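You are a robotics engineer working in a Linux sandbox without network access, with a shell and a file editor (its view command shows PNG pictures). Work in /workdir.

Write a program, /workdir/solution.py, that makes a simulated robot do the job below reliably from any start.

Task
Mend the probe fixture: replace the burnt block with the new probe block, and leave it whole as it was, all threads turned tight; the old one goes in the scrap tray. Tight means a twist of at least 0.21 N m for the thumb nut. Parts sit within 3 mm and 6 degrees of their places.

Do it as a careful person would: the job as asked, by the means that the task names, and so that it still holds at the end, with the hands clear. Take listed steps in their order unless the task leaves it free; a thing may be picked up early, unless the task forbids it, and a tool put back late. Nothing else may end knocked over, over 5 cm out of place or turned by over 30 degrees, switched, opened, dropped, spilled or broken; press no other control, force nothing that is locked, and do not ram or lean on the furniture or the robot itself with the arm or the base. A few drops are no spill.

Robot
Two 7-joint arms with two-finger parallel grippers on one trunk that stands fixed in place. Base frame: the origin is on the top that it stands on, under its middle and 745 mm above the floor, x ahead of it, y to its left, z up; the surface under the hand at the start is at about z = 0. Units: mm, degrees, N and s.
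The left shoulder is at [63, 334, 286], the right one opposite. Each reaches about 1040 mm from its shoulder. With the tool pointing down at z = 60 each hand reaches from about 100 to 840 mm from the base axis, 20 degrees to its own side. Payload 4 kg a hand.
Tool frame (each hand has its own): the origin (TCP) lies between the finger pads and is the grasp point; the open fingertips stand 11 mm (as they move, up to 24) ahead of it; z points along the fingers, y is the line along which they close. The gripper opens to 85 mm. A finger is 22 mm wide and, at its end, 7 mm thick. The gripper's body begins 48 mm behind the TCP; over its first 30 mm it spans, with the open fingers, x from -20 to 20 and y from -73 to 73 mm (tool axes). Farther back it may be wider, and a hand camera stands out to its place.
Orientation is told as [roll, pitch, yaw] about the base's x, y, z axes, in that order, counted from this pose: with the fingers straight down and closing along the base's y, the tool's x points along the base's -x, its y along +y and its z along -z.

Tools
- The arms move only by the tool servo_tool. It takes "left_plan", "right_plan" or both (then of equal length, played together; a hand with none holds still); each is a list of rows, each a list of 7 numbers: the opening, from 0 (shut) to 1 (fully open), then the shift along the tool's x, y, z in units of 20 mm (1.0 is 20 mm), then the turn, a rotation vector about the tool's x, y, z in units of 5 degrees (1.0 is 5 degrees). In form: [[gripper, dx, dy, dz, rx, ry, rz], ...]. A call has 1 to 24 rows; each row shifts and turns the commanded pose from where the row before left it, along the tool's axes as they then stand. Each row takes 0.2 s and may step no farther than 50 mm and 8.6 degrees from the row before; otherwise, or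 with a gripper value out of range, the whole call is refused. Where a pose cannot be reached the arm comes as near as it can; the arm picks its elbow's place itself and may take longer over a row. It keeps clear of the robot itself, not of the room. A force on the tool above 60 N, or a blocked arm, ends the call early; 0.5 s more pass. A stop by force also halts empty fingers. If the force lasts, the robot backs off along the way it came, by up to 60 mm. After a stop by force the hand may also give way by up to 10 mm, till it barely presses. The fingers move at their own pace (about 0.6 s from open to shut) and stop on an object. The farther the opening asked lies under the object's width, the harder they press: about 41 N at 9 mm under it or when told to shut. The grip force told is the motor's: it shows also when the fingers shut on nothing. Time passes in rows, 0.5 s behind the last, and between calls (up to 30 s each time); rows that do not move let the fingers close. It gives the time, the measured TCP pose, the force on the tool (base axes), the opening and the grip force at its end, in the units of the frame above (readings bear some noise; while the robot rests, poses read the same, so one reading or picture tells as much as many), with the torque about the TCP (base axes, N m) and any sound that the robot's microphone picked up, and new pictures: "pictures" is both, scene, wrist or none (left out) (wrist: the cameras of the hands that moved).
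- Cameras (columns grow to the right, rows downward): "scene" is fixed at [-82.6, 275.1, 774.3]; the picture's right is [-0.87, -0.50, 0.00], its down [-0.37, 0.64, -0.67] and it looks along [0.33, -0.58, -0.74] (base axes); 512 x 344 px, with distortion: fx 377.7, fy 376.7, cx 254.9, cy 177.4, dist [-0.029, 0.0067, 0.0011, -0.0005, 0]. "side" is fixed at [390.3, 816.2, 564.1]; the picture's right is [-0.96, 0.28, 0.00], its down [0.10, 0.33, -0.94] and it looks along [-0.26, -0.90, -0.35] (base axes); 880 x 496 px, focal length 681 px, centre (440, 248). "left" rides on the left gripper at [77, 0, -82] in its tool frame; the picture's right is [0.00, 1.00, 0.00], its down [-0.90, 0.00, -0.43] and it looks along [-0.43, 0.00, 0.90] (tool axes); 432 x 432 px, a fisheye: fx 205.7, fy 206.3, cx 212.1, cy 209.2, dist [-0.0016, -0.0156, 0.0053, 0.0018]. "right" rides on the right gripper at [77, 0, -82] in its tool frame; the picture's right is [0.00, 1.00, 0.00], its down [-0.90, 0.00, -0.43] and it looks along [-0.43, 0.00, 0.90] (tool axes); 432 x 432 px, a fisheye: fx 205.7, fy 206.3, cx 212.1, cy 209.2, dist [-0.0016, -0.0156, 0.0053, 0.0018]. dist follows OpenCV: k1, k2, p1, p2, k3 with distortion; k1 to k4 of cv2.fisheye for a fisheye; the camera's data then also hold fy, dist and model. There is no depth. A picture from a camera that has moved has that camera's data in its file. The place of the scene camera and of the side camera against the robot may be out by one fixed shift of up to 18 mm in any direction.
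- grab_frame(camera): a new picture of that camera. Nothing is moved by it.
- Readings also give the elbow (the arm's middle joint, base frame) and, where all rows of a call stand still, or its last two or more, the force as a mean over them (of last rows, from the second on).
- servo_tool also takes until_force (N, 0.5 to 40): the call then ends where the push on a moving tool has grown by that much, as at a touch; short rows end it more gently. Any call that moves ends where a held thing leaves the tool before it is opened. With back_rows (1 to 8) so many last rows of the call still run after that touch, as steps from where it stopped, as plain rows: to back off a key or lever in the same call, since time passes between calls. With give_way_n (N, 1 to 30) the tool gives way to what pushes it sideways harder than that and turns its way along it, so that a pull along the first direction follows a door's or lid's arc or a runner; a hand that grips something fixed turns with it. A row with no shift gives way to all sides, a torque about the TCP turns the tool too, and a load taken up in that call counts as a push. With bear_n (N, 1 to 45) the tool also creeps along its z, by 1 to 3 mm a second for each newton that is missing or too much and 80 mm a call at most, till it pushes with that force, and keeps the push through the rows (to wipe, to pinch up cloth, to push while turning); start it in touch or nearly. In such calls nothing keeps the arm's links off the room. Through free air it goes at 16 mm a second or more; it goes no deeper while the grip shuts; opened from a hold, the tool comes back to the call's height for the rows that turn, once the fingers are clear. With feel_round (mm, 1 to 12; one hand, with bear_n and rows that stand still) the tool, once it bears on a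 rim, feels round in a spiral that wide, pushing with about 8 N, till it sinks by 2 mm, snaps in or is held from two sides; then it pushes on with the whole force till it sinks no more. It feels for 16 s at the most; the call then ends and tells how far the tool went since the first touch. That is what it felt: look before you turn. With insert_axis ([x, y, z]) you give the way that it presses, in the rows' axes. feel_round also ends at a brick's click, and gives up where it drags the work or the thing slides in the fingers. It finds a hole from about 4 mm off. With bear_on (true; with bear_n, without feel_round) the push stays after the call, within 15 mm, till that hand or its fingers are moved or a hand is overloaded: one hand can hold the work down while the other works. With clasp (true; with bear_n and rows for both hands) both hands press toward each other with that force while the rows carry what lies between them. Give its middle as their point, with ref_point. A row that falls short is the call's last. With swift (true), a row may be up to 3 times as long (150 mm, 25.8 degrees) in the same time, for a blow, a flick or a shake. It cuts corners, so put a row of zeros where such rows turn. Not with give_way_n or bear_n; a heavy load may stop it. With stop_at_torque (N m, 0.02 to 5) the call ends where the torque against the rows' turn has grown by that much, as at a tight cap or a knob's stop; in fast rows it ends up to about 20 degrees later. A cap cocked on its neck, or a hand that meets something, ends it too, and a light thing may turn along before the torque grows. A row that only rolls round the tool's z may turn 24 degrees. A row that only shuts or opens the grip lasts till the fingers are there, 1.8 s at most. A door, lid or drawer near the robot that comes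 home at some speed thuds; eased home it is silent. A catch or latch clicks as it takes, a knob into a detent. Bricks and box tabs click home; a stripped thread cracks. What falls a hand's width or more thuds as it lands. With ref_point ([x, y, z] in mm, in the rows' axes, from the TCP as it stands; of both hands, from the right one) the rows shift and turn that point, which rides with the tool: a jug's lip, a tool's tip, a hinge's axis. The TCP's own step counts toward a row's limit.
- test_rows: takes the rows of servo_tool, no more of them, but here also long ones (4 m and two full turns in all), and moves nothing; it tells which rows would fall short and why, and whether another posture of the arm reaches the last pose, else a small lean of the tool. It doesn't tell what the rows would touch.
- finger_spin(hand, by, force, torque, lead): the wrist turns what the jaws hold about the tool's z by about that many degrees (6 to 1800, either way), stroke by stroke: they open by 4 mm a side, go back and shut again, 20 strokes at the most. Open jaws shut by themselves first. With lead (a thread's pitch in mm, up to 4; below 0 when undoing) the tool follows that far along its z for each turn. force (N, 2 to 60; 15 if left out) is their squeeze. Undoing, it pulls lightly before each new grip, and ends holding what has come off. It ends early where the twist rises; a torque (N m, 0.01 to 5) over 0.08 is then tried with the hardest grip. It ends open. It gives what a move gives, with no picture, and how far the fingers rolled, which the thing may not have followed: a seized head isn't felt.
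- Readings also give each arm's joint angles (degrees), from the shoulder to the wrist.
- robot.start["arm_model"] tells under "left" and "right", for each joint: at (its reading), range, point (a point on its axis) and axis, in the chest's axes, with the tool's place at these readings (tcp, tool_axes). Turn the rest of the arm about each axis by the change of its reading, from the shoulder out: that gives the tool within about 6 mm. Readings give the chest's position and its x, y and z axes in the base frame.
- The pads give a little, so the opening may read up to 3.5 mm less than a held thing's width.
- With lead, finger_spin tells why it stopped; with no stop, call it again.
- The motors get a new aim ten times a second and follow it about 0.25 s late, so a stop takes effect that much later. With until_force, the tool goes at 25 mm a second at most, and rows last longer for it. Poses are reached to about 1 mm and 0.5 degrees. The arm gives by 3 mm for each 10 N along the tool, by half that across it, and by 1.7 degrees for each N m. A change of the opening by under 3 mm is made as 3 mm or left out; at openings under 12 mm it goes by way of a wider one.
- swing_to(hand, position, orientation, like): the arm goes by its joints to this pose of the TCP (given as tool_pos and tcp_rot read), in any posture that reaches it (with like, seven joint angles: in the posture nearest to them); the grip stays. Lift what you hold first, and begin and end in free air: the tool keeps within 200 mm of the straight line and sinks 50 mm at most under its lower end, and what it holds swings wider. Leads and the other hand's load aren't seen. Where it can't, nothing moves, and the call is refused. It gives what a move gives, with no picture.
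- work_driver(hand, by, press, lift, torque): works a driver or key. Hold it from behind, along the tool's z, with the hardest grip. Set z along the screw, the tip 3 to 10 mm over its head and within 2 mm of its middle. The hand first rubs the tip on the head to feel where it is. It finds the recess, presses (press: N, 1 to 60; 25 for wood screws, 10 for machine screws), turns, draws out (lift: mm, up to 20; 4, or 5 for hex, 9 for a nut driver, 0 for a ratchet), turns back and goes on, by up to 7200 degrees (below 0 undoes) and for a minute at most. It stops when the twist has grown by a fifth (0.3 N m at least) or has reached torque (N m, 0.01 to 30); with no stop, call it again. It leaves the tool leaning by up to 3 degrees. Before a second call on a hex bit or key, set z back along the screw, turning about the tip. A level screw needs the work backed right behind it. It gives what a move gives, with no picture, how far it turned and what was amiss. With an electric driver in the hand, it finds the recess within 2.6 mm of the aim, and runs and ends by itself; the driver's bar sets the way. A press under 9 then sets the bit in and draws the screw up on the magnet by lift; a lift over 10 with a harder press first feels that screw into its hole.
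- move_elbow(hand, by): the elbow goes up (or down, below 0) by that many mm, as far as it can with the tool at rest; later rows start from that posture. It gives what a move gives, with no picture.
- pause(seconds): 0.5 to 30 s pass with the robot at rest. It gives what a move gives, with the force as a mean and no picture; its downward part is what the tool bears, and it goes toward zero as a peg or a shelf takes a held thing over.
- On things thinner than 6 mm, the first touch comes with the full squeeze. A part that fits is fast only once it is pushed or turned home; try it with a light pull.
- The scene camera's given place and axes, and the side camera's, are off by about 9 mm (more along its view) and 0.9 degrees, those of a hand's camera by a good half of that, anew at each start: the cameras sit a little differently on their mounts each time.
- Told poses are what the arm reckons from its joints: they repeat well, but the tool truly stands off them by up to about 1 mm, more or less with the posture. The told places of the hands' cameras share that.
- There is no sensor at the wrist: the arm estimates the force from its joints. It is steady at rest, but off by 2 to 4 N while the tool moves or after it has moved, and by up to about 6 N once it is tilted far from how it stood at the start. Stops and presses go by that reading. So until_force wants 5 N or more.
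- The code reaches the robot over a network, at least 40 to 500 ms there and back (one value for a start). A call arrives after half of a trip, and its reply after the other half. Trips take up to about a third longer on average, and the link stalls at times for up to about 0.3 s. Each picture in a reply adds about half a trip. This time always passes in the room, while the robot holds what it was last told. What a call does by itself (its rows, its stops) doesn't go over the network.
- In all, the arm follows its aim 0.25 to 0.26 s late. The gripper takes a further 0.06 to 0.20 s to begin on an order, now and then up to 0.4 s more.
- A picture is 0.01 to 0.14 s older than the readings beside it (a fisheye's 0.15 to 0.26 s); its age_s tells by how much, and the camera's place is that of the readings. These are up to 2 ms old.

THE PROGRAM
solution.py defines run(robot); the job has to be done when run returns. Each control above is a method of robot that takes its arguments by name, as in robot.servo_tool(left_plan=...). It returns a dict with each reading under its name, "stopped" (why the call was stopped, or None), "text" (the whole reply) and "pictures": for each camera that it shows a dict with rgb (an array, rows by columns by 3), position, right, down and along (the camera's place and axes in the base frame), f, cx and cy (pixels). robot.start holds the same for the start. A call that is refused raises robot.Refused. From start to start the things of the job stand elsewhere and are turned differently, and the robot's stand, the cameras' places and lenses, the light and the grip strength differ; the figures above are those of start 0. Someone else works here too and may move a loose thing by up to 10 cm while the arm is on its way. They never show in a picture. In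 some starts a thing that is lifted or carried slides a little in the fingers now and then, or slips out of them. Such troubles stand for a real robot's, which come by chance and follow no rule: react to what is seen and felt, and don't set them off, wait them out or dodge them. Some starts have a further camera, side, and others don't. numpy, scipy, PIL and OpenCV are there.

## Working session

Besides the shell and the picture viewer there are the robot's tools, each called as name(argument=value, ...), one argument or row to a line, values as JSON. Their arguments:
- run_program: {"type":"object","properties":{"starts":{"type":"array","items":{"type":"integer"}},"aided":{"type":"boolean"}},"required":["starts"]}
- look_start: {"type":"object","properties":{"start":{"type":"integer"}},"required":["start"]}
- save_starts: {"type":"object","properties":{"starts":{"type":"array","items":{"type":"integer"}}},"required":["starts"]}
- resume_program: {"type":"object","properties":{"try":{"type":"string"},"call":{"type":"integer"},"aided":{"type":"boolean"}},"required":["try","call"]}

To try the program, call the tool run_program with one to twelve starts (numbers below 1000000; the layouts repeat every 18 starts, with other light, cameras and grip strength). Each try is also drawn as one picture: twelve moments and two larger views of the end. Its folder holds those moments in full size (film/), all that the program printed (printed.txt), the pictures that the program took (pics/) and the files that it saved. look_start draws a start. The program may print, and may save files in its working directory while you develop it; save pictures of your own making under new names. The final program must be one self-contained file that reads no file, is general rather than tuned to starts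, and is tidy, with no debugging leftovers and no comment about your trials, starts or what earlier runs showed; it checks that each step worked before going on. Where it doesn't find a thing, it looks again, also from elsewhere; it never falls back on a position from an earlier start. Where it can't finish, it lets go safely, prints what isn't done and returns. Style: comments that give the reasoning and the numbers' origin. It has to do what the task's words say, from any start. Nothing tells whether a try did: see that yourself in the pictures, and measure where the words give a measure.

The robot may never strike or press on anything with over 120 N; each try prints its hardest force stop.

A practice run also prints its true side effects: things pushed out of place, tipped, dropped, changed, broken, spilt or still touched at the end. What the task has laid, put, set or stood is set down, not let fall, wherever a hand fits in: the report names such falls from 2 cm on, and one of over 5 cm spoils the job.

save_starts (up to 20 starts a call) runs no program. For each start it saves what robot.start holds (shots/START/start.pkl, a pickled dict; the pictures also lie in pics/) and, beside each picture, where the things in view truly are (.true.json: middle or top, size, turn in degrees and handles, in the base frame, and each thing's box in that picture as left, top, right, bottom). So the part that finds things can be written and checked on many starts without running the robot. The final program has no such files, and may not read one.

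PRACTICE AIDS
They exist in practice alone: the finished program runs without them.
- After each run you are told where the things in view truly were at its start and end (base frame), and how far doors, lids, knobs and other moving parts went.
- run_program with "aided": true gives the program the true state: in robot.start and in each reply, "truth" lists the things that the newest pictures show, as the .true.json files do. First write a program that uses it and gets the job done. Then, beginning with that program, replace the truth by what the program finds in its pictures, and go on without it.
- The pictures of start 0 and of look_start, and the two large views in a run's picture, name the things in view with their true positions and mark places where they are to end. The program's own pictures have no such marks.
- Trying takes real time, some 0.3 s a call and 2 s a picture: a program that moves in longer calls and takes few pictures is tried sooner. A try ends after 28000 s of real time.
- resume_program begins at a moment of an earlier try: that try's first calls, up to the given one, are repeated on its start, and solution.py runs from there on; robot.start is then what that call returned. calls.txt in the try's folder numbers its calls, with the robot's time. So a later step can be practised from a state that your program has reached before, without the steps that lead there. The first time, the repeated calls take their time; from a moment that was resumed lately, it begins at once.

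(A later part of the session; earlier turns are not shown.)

```bash
cd /workdir; cat src/p3_vision.py src/p4_room.py
```

```text
# ---------------------------------------------------------------------------------------------
# Seeing. Only the hand cameras are used: they come close, and their errors can be measured.

MAT = np.array([0.58, 1.0, 0.67])  # the mat's red, green and blue; pictures are balanced to it
MOUNT_SPREAD = [4, 4, 4, 0.5, 0.5, 0.5]  # the task gives 5 mm and half a degree for a hand camera


class View:
    """A fisheye picture from an arm's camera, balanced and sorted into colour classes."""

    def __init__(self, picture, arm):
        self.arm, self.lens, self.tool, self.width = arm, picture, arm.pose, arm.width
        axes = np.column_stack([picture[key] for key in ("right", "down", "along")])
        self.told = Pose(picture["position"], Rotation.from_matrix(axes).as_matrix())
        rgb = picture["rgb"].astype(np.float32) + 2
        smooth = cv2.GaussianBlur(rgb, (0, 0), 0.8)
        greenish = (smooth[..., 1] > 1.2 * smooth[..., ::2].max(-1)) & (smooth[..., 1] > 30)
        gain = MAT / (np.median(smooth[greenish], 0) if greenish.sum() > 500 else 100 * MAT)
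        self.rgb = (rgb * gain).astype(np.float32)
        r, g, b = np.moveaxis(np.log(smooth * gain), -1, 0)
        red, blue = r - g, b - g
        # Log ratios to green: mat -0.54 and -0.40, base -0.18 and 0.11, block 0.07 and -0.30,
        # plate 0.01 and -0.07, tray and nuts 0.21 and -1.2. The limits lie between them.
        self.classes = {"green": (red < -0.2) & (blue < -0.13) & (g > -1.3),
                        "blue": (red < -0.03) & (blue > -0.03) & (g > -0.7),
                        "cream": (red > -0.07) & (blue > -0.65) & (blue < -0.12) & (g > 0),
                        "white": (np.abs(red) < 0.12) & (blue > -0.2) & (g > 0.25),
                        "yellow": (red > -0.03) & (blue < -0.5) & (g > -0.8),
                        "pale": (np.abs(red) < 0.18) & (np.abs(blue + 0.1) < 0.18) & (g > -0.2)}
        rows, columns = np.indices(g.shape)
        self.clear = np.hypot(rows - g.shape[0] / 2, columns - g.shape[1] / 2) < 0.485 * g.shape[0]
        boxes = hand_boxes(self.width)
        for low, high in boxes[:2] + boxes[-6:]:
            self.clear &= ~self.cover(self.tool(box_points(low, high, 20)), 2)

    @property
    def camera(self):
        return self.told.nudged(self.arm.mount)

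    def project(self, points, camera=None):
        x, y, z = np.moveaxis((camera or self.camera).inverse()(points), -1, 0)
        radius = np.hypot(x, y) + 1e-9
        angle = np.arctan2(radius, z)
        bent = angle * np.polyval([*self.lens["dist"][::-1], 1], np.minimum(angle, 1.3) ** 2) / radius
        return np.stack([self.lens["cx"] + self.lens["f"] * x * bent, self.lens["cy"] + self.lens["fy"] * y * bent], -1)

    def cover(self, points, grow):
        """The pixels that a convex body hides, and so many more around them."""
        mask = np.zeros(self.rgb.shape[:2], np.uint8)
        cv2.fillConvexPoly(mask, cv2.convexHull(np.round(self.project(points)).astype(np.int32)), 1)
        return cv2.dilate(mask, cv2.getStructuringElement(cv2.MORPH_ELLIPSE, (2 * grow + 1,) * 2)) > 0

    @staticmethod
    def sample(image, pixels):
        columns, rows = np.moveaxis(pixels, -1, 0)
        return ndimage.map_coordinates(image.astype(np.float32), [rows, columns], order=1)

    def share(self, colour, points):
        """Of the points in plain view, the share that has this colour; None if few are in view."""
        pixels = self.project(points)
        seen = self.sample(self.clear, pixels) > 0.9
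        return float(self.sample(self.classes[colour], pixels[seen]).mean()) if seen.mean() > 0.35 else None


def find_edges(view, shape, pose, search, contrast):
    """The shape's edges in a picture, within so many pixels of where the pose puts them.

    Gives the points of the shape that were found, their pixels, the edges' normals there, and
    how many points were looked for.
    """
    points = shape.points
    pixels = view.project(pose(points))
    tangent = view.project(pose(points + 0.5 * np.cross(UP, shape.normals))) - pixels
    normal = tangent[:, ::-1] * [1, -1] / norm(tangent)[:, None]
    normal *= np.sign((normal * (view.project(pose(points + 0.5 * shape.normals)) - pixels)).sum(1))[:, None]
    steps = np.arange(-search - 1.5, search + 1.6, 0.5)
    line = pixels[:, None] + steps[:, None] * normal[:, None]
    profile = view.sample(view.rgb @ np.float32(contrast), line)
    drop = profile[:, :-4] - profile[:, 4:]  # over 2 pixels, about the blur of an edge
    steps = steps[2:-2]
    best = np.argmax((drop * np.exp(-(steps / search) ** 2))[:, 1:-1], 1) + 1
    before, peak, after = (drop[np.arange(len(best)), best + i] for i in (-1, 0, 1))
    offset = steps[best] + 0.25 * np.clip((after - before) / np.maximum(2 * peak - before - after, 1e-6), -2, 2)
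    visible = view.sample(view.clear, pixels) > 0.9
    found = visible & (peak > 0.1) & (np.abs(offset) < search)  # the mat's grain makes drops under 0.05
    return points[found], (pixels + offset[:, None] * normal)[found], normal[found], int(visible.sum())


def edge_errors(view, edges, pose, camera=None):
    points, pixels, normal, _ = edges
    return ((view.project(pose(points), camera) - pixels) * normal).sum(1)


def fit_pose(views, shape, pose, spread, searches=(6, 3, 2)):
    """Lays the shape's edges on those in the pictures.

    spread says how free each of the pose's six ways is. Gives the pose, and the share of the
    edges in view that it explains.
    """
    fits = [fit_edges(views, shape, pose, spread, searches, contrast) for contrast in shape.contrasts]
    return max(fits, key=lambda fit: fit[1])


def fit_edges(views, shape, pose, spread, searches, contrast):
    cameras = [view.camera for view in views]
    for search in searches:
        edges = [find_edges(view, shape, pose, search, contrast) for view in views]

        def errors(x):  # the last parameter takes up a halo, which widens bright things in a picture
            placed = pose.nudged(x[:6])
            return np.concatenate([edge_errors(v, e, placed, c) + x[6] for v, e, c in zip(views, edges, cameras)])

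        if sum(len(e[0]) for e in edges) < 12:
            return pose, 0.0
        x = robust_fit(errors, [*spread, 0.1], max(0.5, search / 5))
        agree = (np.abs(errors(x)) < 1.2).sum() / max(sum(e[3] for e in edges), 24)
        pose = pose.nudged(x[:6])
    return pose, float(agree)


def match(view, shape, z, centre, radius, ignore=None, count=1):
    """Likely level poses, best first, of a shape whose underside is at z and that lies on the mat.

    The picture is projected onto the plane of the shape's top. A place scores for the shape's
    colour inside its outline and for bare mat around it, which sets the real parts apart from
    their pictures on the white leaflet. The score is 1 at best.
    """
    cell = 1.5 if shape.disc else 3.0
    gap = 10 if shape is TRAY else 2  # the tray's tall side may show beyond its rim
    extent = int((radius + norm(shape.half) + gap + 10) / cell)
    span = np.arange(-extent, extent + 1) * cell
    plane = np.stack([*np.meshgrid(span + centre[0], span + centre[1], indexing="ij"),
                      np.full((len(span),) * 2, z + shape.height)], -1)
    pixels = view.project(plane)
    seen = view.sample(view.clear if ignore is None else view.clear & ~ignore, pixels)
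    own, green = view.classes[shape.colour], view.classes["green"]
    if shape is not BASE and shape is not TRAY:  # glare bleaches the block's and the nuts' tops
        own = np.maximum(own, 0.6 * (view.classes["white"] | view.classes["cream"]))
    own, green = view.sample(own, pixels), view.sample(green, pixels)
    inside, around = np.float32(seen * (own - green - 0.5 * np.clip(1 - own - green, 0, 1))), np.float32(seen * (2 * green - 1 - own))
    size = int((norm(shape.half) + gap + 10) / cell)
    local = np.stack([*np.meshgrid(*[np.arange(-size, size + 1) * cell] * 2, indexing="ij"), np.zeros((2 * size + 1,) * 2)], -1)
    yaws = [0] if shape.disc else np.arange(0, 180, 5)
    scores = []
    for yaw in yaws:
        d = shape.outside(local @ turn([0, 0, yaw]))
        # Only a band along the rim counts: the middle holds pins, a window or another part.
        body, ring = np.float32((d < -1) & (d > (-16 if shape is BASE else -10))), np.float32((d > gap) & (d < gap + 10))
        scores.append(cv2.matchTemplate(inside, body / body.sum(), cv2.TM_CCORR) * 0.6
                      + cv2.matchTemplate(around, ring / ring.sum(), cv2.TM_CCORR) * 0.4)
    scores, middles = np.array(scores), plane[size:-size, size:-size]
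    best, found = scores.max(0), []
    for _ in range(count):
        at = np.unravel_index(np.argmax(best), best.shape)
        found.append((float(best[at]), flat(*middles[at][:2], z, yaws[np.argmax(scores[:, at[0], at[1]])])))
        best[norm(middles - middles[at]) < shape.size[1]] = -9
    return found


def calibrate(views, fixture):
    """The fixture's pose, from the outline of its base in pictures taken from several sides.

    A camera's mounting error turns with the hand while the base stays, so the same fit finds
    that error too; it is kept in the arm. Also gives the share of the edges that agree.
    """
    arms = sorted({view.arm for view in views}, key=lambda arm: arm.name)
    poses = [fit_pose([view], BASE, match(view, BASE, 0, fixture.p, 25)[0][1], [8, 8, 8, 1, 1, 3])[0] for view in views]
    poses = [pose.spun(180) if abs(wrap(pose.yaw - fixture.yaw)) > 90 else pose for pose in poses]
    for scale in (3.0, 0.5, 0.4):
        edges = [find_edges(view, BASE, pose, 2.5, BASE.contrasts[0]) for view, pose in zip(views, poses)]

        def errors(x):
            mounts = dict(zip(arms, x[7:].reshape(-1, 6)))
            return np.concatenate([edge_errors(view, e, fixture.nudged(x[:6]), view.told.nudged(mounts[view.arm])) + x[6]
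                                   for view, e in zip(views, edges)])

        x = robust_fit(errors, [30, 30, 0, 0, 0, 5, 0.3] + MOUNT_SPREAD * len(arms), scale, rounds=8)
        agree = (np.abs(errors(x)) < 1.2).sum() / max(sum(e[3] for e in edges), 1)
        fixture = fixture.nudged(x[:6])
        for arm, mount in zip(arms, x[7:].reshape(-1, 6)):
            arm.mount = mount
        poses = [fixture] * len(views)
    return fixture, float(agree)


# ---------------------------------------------------------------------------------------------
# The room: where the mat is bare, and how high things stand.

class Room:
    """A height map of the bench, made from where pictures show the mat and where they never do."""

    CELL = 4.0
    TALLEST = 280.0  # the leaflet is 265 high
    SLOPE = 2.9      # it is a tent that leans away from the robot, up 265 in 96

    def __init__(self, shoulders):
        self.cells = np.stack(np.meshgrid(np.arange(-160, 760, self.CELL), np.arange(-1000, 1000, self.CELL), 0,
                                          indexing="ij"), -1)[:, :, 0]
        x, y = self.cells[..., 0], self.cells[..., 1]
        self.seen, self.pale = np.zeros(x.shape, bool), np.zeros(x.shape, bool)
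        # The robot's mast with foot and bracket, and its arms' bases, each with 5 mm to spare.
        self.robot = np.where((x < 72) & (np.abs(y) < 40), 126.0, np.where(np.hypot(x, y) < 57, 95.0, 0.0))
        self.robot[(x < 15) & (np.abs(y) < 28)] = 700
        for shoulder in shoulders:
            self.robot[norm(self.cells[..., :2] - shoulder[:2]) < 55] = 220
        # It keeps its hands off these by itself, but doesn't see what they hold.
        self.fixed = self.bare = self.openness = self.walls = None

    def distance(self, shape, pose):
        return shape.outside(flat(*pose.p, pose.yaw).inverse()(self.cells))

    def take_in(self, view, bodies):
        """Adds a picture. bodies are the (shape, pose) of known things, which hide only mat."""
        labels, _ = ndimage.label(view.classes["green"])
        mat = (labels > 0) & (np.bincount(labels.ravel())[labels] > 300)  # green specks may be print
        for shape, pose in bodies:
            mat |= view.cover(pose(shape.hull), 4) & ~view.classes["pale"]
            self.seen |= self.distance(shape, pose) < 6
        pixels = view.project(self.cells)
        self.seen |= view.sample(mat & view.clear, pixels) > 0.9
        self.pale |= view.sample(view.classes["pale"] & view.clear, pixels) > 0.9

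        x, y = self.cells[..., 0], self.cells[..., 1]
        xs, ys = x[self.seen.sum(1) > 20, 0], y[0, self.seen.sum(0) > 20]
        if len(xs) == 0 or len(ys) == 0:
            return
        self.walls = (ys.min(), ys.max())  # walls stand right behind the mat's far edge and ends
        inside = (x <= xs.max()) & (y >= ys.min()) & (y <= ys.max())
        hidden = ndimage.binary_opening(~self.seen, np.ones((3, 3))) & (x > xs.min())
        # Mat shows under the tent's ends, so all that lies behind a large hidden patch counts as
        # covered, widening by a cell in three for a leaflet that stands askew. Nearer than 160
        # the mat is hidden by the robot itself, or by something low.
        large = ndimage.binary_opening(hidden & inside & (x > 160), np.ones((8, 8)))
        large = ndimage.binary_dilation(large, iterations=4, mask=hidden)
        depth = np.zeros(x.shape)
        for row in range(1, len(depth)):
            before = ndimage.maximum_filter1d(depth[row - 1], 3 if row % 3 == 0 else 1)
            depth[row] = np.where((before > 0) | large[row], before + self.CELL, 0)
        top = np.maximum(np.minimum(self.SLOPE * depth, self.TALLEST), 30.0 * hidden)
        carton = large & ~ndimage.binary_dilation(self.pale, iterations=4)  # 100 high, with upright sides
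        top = np.where(inside, np.maximum(top, 105.0 * carton), 2000.0)
        self.fixed = ndimage.maximum_filter(top, 5)
        self.bare = (self.fixed == 0) & (self.robot == 0) & (x > xs.min() + 25)  # well off the bench's edge
        self.openness = ndimage.distance_transform_edt((self.fixed < 60) & (self.robot == 0) & (x > xs.min())) * self.CELL

    def heights(self, bodies):
        """Height maps for a hand and for what it holds, with these things, each 4 mm larger than it is."""
        heights = self.fixed.copy()
        for shape, pose in bodies:
            d = self.distance(shape, pose)
            solid = (d < 4) & (d > -TRAY_WALL - 4) if shape is TRAY else d < 4
            heights[solid] = np.maximum(heights[solid], pose(shape.hull)[:, 2].max() + 4)
        return heights, np.maximum(heights, self.robot)

    def leeway(self, bodies):
        """For each cell, how far the bare mat reaches around it."""
        bare = self.bare.copy()
        for shape, pose in bodies:
            bare &= self.distance(shape, pose) > 0
        return ndimage.distance_transform_edt(bare) * self.CELL

    def read(self, grid, points):
        index = np.round((points[..., :2] - self.cells[0, 0, :2]) / self.CELL).astype(int)
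        return grid[np.clip(index[..., 0], 0, grid.shape[0] - 1), np.clip(index[..., 1], 0, grid.shape[1] - 1)]

    def clearance(self, heights, load, pose):
        """How far a load is above the height maps. It is the hand's points and those of what it holds."""
        placed = [pose(points) for points in load]
        return np.min([(points[..., 2] - self.read(grid, points)).min(-1) for grid, points in zip(heights, placed)], 0)
```

```bash
cd /workdir; cat src/p5_arm.py
```

```text
# ---------------------------------------------------------------------------------------------
# Moving an arm.

UPPER_ARM, FOREARM, WRIST = 420.8, 314.4, 309.5  # from the arm model; the last is wrist to TCP
FULL_OPENING = 85.0
CAMERA = np.array([77.0, 0.0, -82.0])  # in tool axes


class Trouble(Exception):
    """A step did not work out. It may be tried again."""


class Link:
    """Calls the robot's controls and keeps the newest readings."""

    def __init__(self, robot):
        self.robot, self.readings = robot, dict(robot.start)

    def __call__(self, control, **arguments):
        try:
            reply = getattr(self.robot, control)(**arguments)
        except self.robot.Refused as refusal:
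            raise Trouble(f"{control} was refused: {refusal}") from None
        self.readings.update(reply)
        return reply


def between(start, keys, step, angle):
    """Poses along the way through the keys, at most a step and an angle apart."""
    poses = []
    for key in keys:
        distance, rotation = start.gap(key)
        count = max(1, int(np.ceil(max(distance / step, rotation / angle))))
        poses += [start.toward(key, i / count) for i in range(1, count + 1)]
        start = key
    return poses


class Arm:
    def __init__(self, link, name):
        self.link, self.name, self.side = link, name, 1 if name == "left" else -1
        self.shoulder = np.add(link.readings["chest position"], link.readings["arm_model"][name]["point"][1])
        self.mount = np.zeros(6)  # the camera's true place against its told one
        self.calibrated = False
        self.aim = self.pose      # the commanded pose, from which rows count
        self.opening = FULL_OPENING
        self.parked = False

    def reading(self, key):
        return self.link.readings[f"{self.name}_{key}"]

    @property
    def pose(self):
        return Pose(self.reading("tool_pos"), Rotation.from_euler("xyz", self.reading("tcp_rot"), degrees=True).as_matrix() @ DOWN)

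    @property
    def width(self):
        return self.reading("grip_width")

    def wrist(self, pose):
        return pose.p - WRIST * pose.R[..., 2] - self.shoulder

    def twist(self, pose):
        """About the last joint's angle: zero with the camera pointing away from the shoulder."""
        return wrap(pose.yaw - bearing(self.wrist(pose)))

    def heading(self, pose):
        """The tool's yaw, counted so that a turn between two never takes the last joint through its stop."""
        return bearing(self.wrist(pose)) + self.twist(pose)

    def strain(self, pose):
        """Small where the arm is at ease, infinite where it can't be.

        The elbow's range lets the wrist be 254 to 722 from the shoulder. The last joint ends at
        175 degrees, of which 25 are left for the elbow's swing. With its camera the hand is about
        a circle 22 off its axis, whose middle test_rows keeps 130 from an arm's base, 95 from an
        upper arm and 78 from the mast's foot; a little less is asked here, as it has the last word.
        """
        stretch, twist = (norm(self.wrist(pose)) - 488) / 234, self.twist(pose) / 150
        middle, z = (pose.p + 22 * pose.R[..., 0] - 100 * pose.R[..., 2])[..., :2], pose.p[..., 2]
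        to_arm = norm(np.abs(middle) - np.abs(self.shoulder[:2]))
        free = (to_arm > np.where(z < 250, 122, 92)) & (norm(middle) > np.where(z < 100, 70, 0))
        return np.where(free & (np.abs(stretch) <= 1) & (np.abs(twist) <= 1), 3 * stretch ** 8 + 2 * twist ** 4, np.inf)[()]

    def arc(self, start, goal):
        """Keys of the straight way from pose to pose, a quarter turn apart at most."""
        heading = self.heading(start)
        if abs(self.twist(start)) > 155:  # near the stop, the forearm tells on which side of it the joint is
            forearm = bearing(self.shoulder + self.wrist(start) - self.reading("elbow"))
            heading = forearm + wrap(start.yaw - forearm)
        yaw = self.heading(goal) - heading
        count = int(abs(yaw) / 90) + 1
        return [start.toward(goal.spun(-yaw), i / count).spun(yaw * i / count) for i in range(1, count + 1)]

    def rows(self, poses):
        steps = [a.inverse() @ b for a, b in zip([self.aim, *poses], poses)]
        return [[self.opening / FULL_OPENING, *(step.p / 20).tolist(), *(turn_of(step.R) / 5).tolist()] for step in steps]

    def still(self, count=1):
        return [[self.opening / FULL_OPENING, 0, 0, 0, 0, 0, 0]] * count

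    def obstacle(self, keys):
        """Asks the robot: the index of the first of these poses that it can't get to, or None."""
        moves = [i for i, before in enumerate([self.aim, *keys[:-1]]) if max(before.gap(keys[i])) > 0.1]
        text = self.link("test_rows", **{f"{self.name}_plan": self.rows([keys[i] for i in moves])})["text"] if moves else ""
        short = re.search(r"row (\d+)", text)
        return moves[int(short[1]) - 1] if short else None

    def play(self, rows, **options):
        """Runs rows and gives the reason if they were stopped."""
        self.parked = False
        for first in range(0, len(rows), 24):
            stopped = self.link("servo_tool", **{f"{self.name}_plan": rows[first:first + 24]}, **options)["stopped"]
            for row in rows[first:first + 24]:
                self.aim = self.aim.nudged(np.multiply(row[1:], [20, 20, 20, 5, 5, 5]))
            distance, angle = self.aim.gap(self.pose)
            if stopped or distance > 4 or angle > 3:  # the robot then commands the pose that it reached
                self.aim = self.pose
                return stopped or "the arm fell short"
        return None

    def follow(self, keys):
        """Goes through free air, in rows a tenth under the robot's limit of 50 mm and 8.6 degrees."""
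        stopped = self.play(self.rows(between(self.aim, keys, 45, 7.8)) + self.still())
        if stopped:
            raise Trouble(stopped)
        self.aim = self.aim.toward(self.pose, 0.5)  # keeps rounding from adding up

    def feel_to(self, z, force):
        """Moves slowly up or down to a height. True if a touch of this force ended it sooner."""
        stopped = self.play(self.rows(between(self.aim, [self.aim.at_height(z)], 4, 8)), until_force=force)
        if stopped and "as much as was asked" not in stopped:
            raise Trouble(stopped)
        return bool(stopped)

    def grip(self, opening):
        self.opening = float(np.clip(opening, 0, FULL_OPENING))
        self.play(self.still(2))

    def roll(self, angle, rise=0.0, step=23.5):
        """Rows that turn a downward tool anticlockwise as seen from above, and raise it."""
        count = max(1, int(np.ceil(abs(angle) / step)))
        return [[self.opening / FULL_OPENING, 0, 0, -rise / count / 20, 0, 0, -angle / count / 5]] * count

    def look(self):
        return View(self.link("grab_frame", camera=self.name)["pictures"][self.name], self)

    def park(self, wall):
        """Leans the upper arm back by 18 degrees and holds the hand high and to the side.

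        That lets the other hand work right next to this arm's base. The forearm swings out as
        far as keeps the hand, 100 in radius, 70 from the wall.
        """
        swing = np.degrees(np.arcsin(np.clip((abs(wall - self.shoulder[1]) - 170) / FOREARM, 0, 0.65)))
        elbow = self.shoulder + turn([0, -18, 0]) @ (UPPER_ARM * UP)
        wrist = elbow + turn([0, 0, self.side * swing]) @ turn([0, -20, 0]) @ [FOREARM, 0, 0]
        reply = self.link("swing_to", hand=self.name, position=(wrist - WRIST * UP).tolist(),
                          orientation=[0.0, 0.0, float(wrap(self.side * swing + 180))],
                          like=[0.0, -18.0, float(swing), 88.0, 0.0, 110.0, 0.0])
        self.aim, self.parked = self.pose, True
        if reply["stopped"]:
            raise Trouble(reply["stopped"])


class Roadmap:
    """Ways from one pose to another through a coarse grid of poses. Low and short ones come first."""

    def __init__(self, arm, room, heights, load, start, goal):
        self.arm, self.room, self.heights, self.load = arm, room, heights, load
        ends, low = (start, goal), min(start.p[2], goal.p[2])
        nodes = [end.moved(rise * UP) for rise in (0, 20, 45, 80, 130, 200) for end in ends]
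        columns = len(nodes)
        ys, twists = [end.p[1] for end in ends], [arm.twist(end) for end in ends]
        grid = itertools.product(range(110, 351, 60), np.arange(min(ys) - 140, max(ys) + 141, 70))
        for place in [start.p[:2], goal.p[:2], *grid]:
            for end, twist in zip(ends * 2, [*twists, np.mean(twists) - 45, np.mean(twists) + 45]):
                pose = Pose([*place, low], end.R).spun(bearing(place - arm.shoulder[:2]) + twist - end.yaw)
                lowest = low + max(10 - room.clearance(heights, load, pose), 0)
                # 135 clears the fixture with a part in the hand, and 345 the leaflet.
                nodes += [pose.at_height(z) for z in sorted({lowest, max(lowest, 135), max(lowest, 345)})]
        usable = arm.strain(Pose.stack(nodes)) < np.inf
        self.nodes = [node for i, node in enumerate(nodes) if usable[i] or i < columns]
        nodes = Pose.stack(self.nodes)
        length, headings = norm(nodes.p[:, None] - nodes.p), arm.heading(nodes)
        height = (nodes.p[:, None, 2] + nodes.p[:, 2]) / 2 - low
        # Height costs more with a part in the hand: the farther it falls, the worse it may land.
        self.cost = 40 + length * (1 + height / (60 if len(load) > 1 else 300)) + 0.7 * np.abs(headings[:, None] - headings)
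        self.to_goal = self.cost[:, 1] * (np.arange(len(length)) != 1)
        length[:columns, :columns] = 0
        self.cost[length > 300] = np.inf
        self.clear = {(0, i) for i in range(2, columns, 2)}  # straight up is clear from wherever the hand is

    def passable(self, i, j):
        keys = [self.nodes[i], *self.arm.arc(self.nodes[i], self.nodes[j])]
        for a, b in zip(keys, keys[1:]):
            count = int(max(np.divide(a.gap(b), (10, 6)))) + 1
            way = a.toward(b, np.arange(1, count + 1) / count)
            if self.arm.strain(way).max() == np.inf or self.room.clearance(self.heights, self.load, way).min() < 5:
                return False
        return True

    def search(self):
        """The legs of a way as pairs of nodes, or None. It is A*, checking a leg only when it is needed."""
        spent, came_from = {0: 0.0}, {}
        for _ in range(1500):
            done = list(spent)
            total = np.array(list(spent.values()))[:, None] + self.cost[done] + 1.3 * self.to_goal
            total[:, done] = np.inf
            row, j = np.unravel_index(np.argmin(total), total.shape)
            i = done[row]
            if total[row, j] == np.inf:
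                break
            if (i, j) in self.clear or self.passable(i, j):
                self.clear.add((i, j))
                spent[j], came_from[j] = spent[i] + self.cost[i, j], i
            else:
                self.cost[i, j] = np.inf
            if 1 in spent:
                legs = [(came_from[1], 1)]
                while legs[0][0] != 0:
                    legs.insert(0, (came_from[legs[0][0]], legs[0][0]))
                return legs
        return None

    def way(self, before=(), then=()):
        """Keys of a way that the robot confirms, also with the keys before it and those after it; or None."""
        for _ in range(5):
            legs = self.search()
            if legs is None:
                break
            arcs = [self.arm.arc(self.nodes[i], self.nodes[j]) for i, j in legs]
            # The arm lags and would cut a corner, so it rests there for a row.
            keys, owners = zip(*[(key, leg) for leg, arc in zip(legs, arcs) for key in [*arc, arc[-1]]][:-1])
            short = self.arm.obstacle([*before, *keys, *then])
            if short is None:
                return list(keys)
            if not 0 <= short - len(before) < len(keys):
                break
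            i, j = owners[short - len(before)]
            self.cost[i if j == 1 else slice(None), j] = np.inf
        return None
```

```bash
cd /workdir; cat src/p6_bench.py
```

```text
# ---------------------------------------------------------------------------------------------
# What is on the bench, how to get a hand somewhere, and how to find things.

LEVEL = [8, 8, 0, 0, 0, 8]  # a thing that lies on the mat can shift and turn, no more
STUD = Shape((9, 9, STUD_TOP), None, None, disc=True)


class Bench:
    def __init__(self, robot):
        self.link = Link(robot)
        self.arms = [Arm(self.link, "left"), Arm(self.link, "right")]
        self.room = Room([arm.shoulder for arm in self.arms])
        self.fixture = self.active = None
        self.base_views = []  # pictures of the fixture that serve to calibrate the cameras
        self.nuts = [Thing("thumb nut", NUT, "fixture") for _ in range(2)]
        self.nuts[0].stud, self.nuts[1].stud = -STUD_X, STUD_X
        self.plate = Thing("guide plate", PLATE, "fixture")
        self.burnt = Thing("burnt block", BLOCK, "tray")
        self.fresh = Thing("probe block", BLOCK, "fixture")
        self.tray = Thing("scrap tray", TRAY)
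        self.things = [*self.nuts, self.plate, self.burnt, self.fresh, self.tray]

    def seat(self, thing):
        return self.fixture @ Pose([thing.stud, 0, SEAT[thing.shape]])

    def bodies(self, but=None, fixture=True):
        """Shape and pose of all that is known to stand on the bench, with or without the fixture."""
        bodies = [(thing.shape, thing.pose) for thing in self.things
                  if thing is not but and thing.place not in (None, "hand") and (fixture or thing.place != "fixture")]
        if fixture and self.fixture:
            bodies += [(BASE, self.fixture), (STACK, self.fixture)]
            bodies += [(STUD, self.fixture @ Pose([x, 0, 0])) for x in (-STUD_X, STUD_X)]
        return bodies

    @property
    def held(self):
        return next((thing for thing in self.things if thing.place == "hand"), None)

    def load(self, arm):
        if self.held and arm is self.active:
            return load_of(self.held.shape, self.held.grip)
        return [hand_points(round(arm.opening))]

    # -- Getting about

    def above(self, pose, load, heights, least=25):
        """The pose raised till the load is 10 above the height maps."""
        return pose.moved(max(least, 10 - self.room.clearance(heights, load, pose)) * UP)

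    def route(self, arm, goal, then=()):
        """Keys of a way to a pose from which the arm can go on through the others, or None."""
        return Roadmap(arm, self.room, self.room.heights(self.bodies()), self.load(arm), arm.aim, goal).way(then=then)

    def lookout(self, arm):
        """A pose before the arm's own shoulder that is higher than anything on the bench."""
        return hand_down(290, arm.side * 300, 370, 0)

    def retire(self, arm):
        keys = self.route(arm, self.lookout(arm))
        if keys is None:
            raise Trouble(f"the {arm.name} arm finds no way back")
        arm.follow(keys)

    def use(self, arm):
        """Only one arm works at a time; the other is parked."""
        for other in self.arms:
            if other is not arm and not other.parked:
                self.retire(other)
                other.park(self.room.walls[other.side > 0])
        self.active = arm

    def move_fixture(self, pose):
        """Corrects the fixture's pose, and with it that of the parts on it."""
        for thing in self.things:
            if thing.place == "fixture" and thing.pose is not None:
                thing.pose = pose @ self.fixture.inverse() @ thing.pose
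        self.fixture = pose

    # -- Looking

    def look(self, arm):
        view = arm.look()
        if self.held:
            view.clear &= ~view.cover((view.tool @ self.held.grip.inverse())(self.held.shape.hull), 4)
        return view

    def watch(self, arm, point, distance, count=1):
        """Pictures of a point from about this distance, each from another side, as far as the hand gets there."""
        offsets = range(-210, 211, 70)
        poses = [hand_down(point[0] + x, point[1] + y, z, yaw) for x in offsets for y in offsets
                 for z in distance - np.array([130, 85, 40]) for yaw in range(0, 360, 30)]
        stack = Pose.stack(poses)
        x, y, z = (np.einsum("nij,ni->nj", stack.R, point - stack.p) - CAMERA).T
        # The camera sees well from 35 degrees toward the fingers to 20 away from them.
        cost = (((np.degrees(np.arctan2(x, z)) + 10) / 25) ** 2 + (np.degrees(np.arctan2(y, z)) / 35) ** 2
                + ((norm(np.c_[x, y, z]) - distance) / 70) ** 2 + arm.strain(stack))
        heights, views = self.room.heights(self.bodies()), []
        for _ in range(count + 4):
            order = np.argsort(cost + np.abs(arm.twist(stack) - arm.twist(arm.aim)) / 400)
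            best = next((i for i in order[cost[order] < 7] if self.room.clearance(heights, self.load(arm), poses[i]) > 12), None)
            if best is None or len(views) == count:
                break
            keys = self.route(arm, poses[best])
            alike = np.exp(-(wrap(stack.yaw - poses[best].yaw) / 50) ** 2)
            cost += 5 * alike * (1 if keys else norm(stack.p - poses[best].p) < 100)
            if keys:
                arm.follow(keys)
                views.append(self.look(arm))
        return views

    def calibrate(self, arm):
        """Measures the arm's camera against the fixture, once."""
        if not arm.calibrated:
            views = self.watch(arm, self.fixture.p, 230, 3 if any(other.calibrated for other in self.arms) else 4)
            self.base_views += views
            fixture, agree = calibrate(self.base_views, self.fixture)
            print("calibrated", arm.name, len(views), round(agree, 2), np.round(arm.mount, 1), np.round(fixture.p, 1))
            if len(views) < 2 or agree < 0.6:
                raise Trouble("the fixture can't be measured well enough")
            self.move_fixture(fixture)
            arm.calibrated = True

    def is_burnt(self, view, pose):
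        """The scorch leaves a block's middle under half as bright as its ends; pins dim it by a quarter."""
        middle, ends = (np.median(view.sample(view.rgb[..., 1], view.project(pose(
            [[x, y, BLOCK.height] for x in xs for y in (-11, 11)])))) for xs in ((-20, -10, 0, 10, 20), (-68, -54, 54, 68)))
        return middle < 0.55 * ends

    def spot(self, thing, view, centre, radius):
        """The thing's pose on the mat and how sure that is, or None if the picture doesn't show it."""
        others = np.zeros_like(view.clear)
        for shape, pose in self.bodies(but=thing):
            others |= view.cover(pose(shape.hull), 1)
        for score, guess in match(view, thing.shape, 0, centre, radius, others, count=3):
            if score < 0.3:
                break
            pose, agree = fit_pose([view], thing.shape, guess, LEVEL)
            if agree > 0.45 and (thing.shape is not BLOCK or self.is_burnt(view, pose) == (thing is self.burnt)):
                return pose, score + agree
        return None

    def note(self, thing, pose, place="mat"):
        """Records a pose, turned as near to the one before as the thing's symmetry allows."""
        if thing.pose is not None:
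            pose = pose.spun(thing.pose.yaw - pose.yaw - (0 if thing.shape.disc else wrap(thing.pose.yaw - pose.yaw, 180)))
        thing.pose, thing.place = pose, place

    def find(self, thing, views):
        """Looks all over the mat in these pictures. True if the thing is in one of them."""
        sights = [self.spot(thing, view, view.camera.p, min(1.6 * view.camera.p[2], 600)) for view in views]
        if any(sights):
            self.note(thing, max(filter(None, sights), key=lambda sight: sight[1])[0])
        return any(sights)

    def search(self, thing):
        """Looks for a lost thing from above, first where it was and then all along the bench."""
        thing.place = None
        last = (thing.pose or self.fixture).p
        posts = [np.array([x, y, 0]) for x in (120, 300) for y in self.fixture.p[1] + np.arange(-450, 451, 180)]
        posts = [(last, 240), (last, 380)] + [(post, 380) for post in sorted(posts, key=lambda post: norm(post - last))]
        for arm in [self.active] + [arm for arm in self.arms if arm is not self.active and not self.held]:
            self.use(arm)
            for post, distance in posts:
                if self.find(thing, self.watch(arm, post * [1, 1, 0], distance)):
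                    return
        raise Trouble(f"the {thing.name} is nowhere to be seen")

    def find_fixture(self, views):
        sights = []
        for view in views:
            score, guess = match(view, BASE, 0, view.camera.p, 600)[0]
            pose, agree = fit_pose([view], BASE, guess, LEVEL)
            if score > 0.4 and agree > 0.5:
                sights.append((score + agree, pose, view))
        if sights:
            self.fixture = max(sights, key=lambda sight: sight[0])[1]
        return [view for _, _, view in sights]

    def survey(self):
        """Finds the fixture, the new block and the tray, maps the bench and calibrates the cameras."""
        views = [View(self.link.readings["pictures"][arm.name], arm) for arm in self.arms
                 if arm.name in self.link.readings["pictures"]]
        for arm in self.arms:
            # A hand may start lower than the leaflet's ridge, so it first rises as far as it can.
            out = norm(arm.wrist(arm.aim)[:2])
            top = np.sqrt(max(720 ** 2 - out ** 2, 0)) + arm.shoulder[2] - WRIST
            raised = arm.aim.at_height(max(arm.aim.p[2], min(top, 350)))
            arm.follow([raised, raised] + arm.arc(raised, self.lookout(arm)))
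            views.append(arm.look())
        self.find_fixture(views[-2:])
        for arm, y in itertools.product(self.arms, (100, 450)):
            if self.fixture is None:
                arm.follow(arm.arc(arm.aim, hand_down(290, arm.side * y, 370, 0)))
                views.append(arm.look())
                self.find_fixture(views[-1:])
                arm.follow(arm.arc(arm.aim, self.lookout(arm)))
        if self.fixture is None:
            raise Trouble("the fixture is nowhere to be seen")
        for view in views:
            self.room.take_in(view, self.bodies())

        # An arm next to the fixture can't fold far enough to stand on it; the other one begins.
        arm = min(self.arms, key=lambda arm: max(abs(norm(self.seat(nut).p[:2] - arm.shoulder[:2]) - 488) for nut in self.nuts))
        self.use(arm)
        views = views[-2:] + self.watch(arm, self.fixture.p, 400)
        self.base_views = self.find_fixture(views)
        for thing in (self.fresh, self.tray):
            self.find(thing, views)
        for view in views:
            self.room.take_in(view, self.bodies())
        self.calibrate(arm)
        for thing in (*self.nuts, self.plate, self.burnt):
            thing.pose, thing.place = self.seat(thing), "fixture"
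        for thing in (self.fresh, self.tray):
            if not self.find(thing, views + self.base_views[-4:]):
                self.search(thing)
        for view in self.base_views:
            self.room.take_in(view, self.bodies())
```

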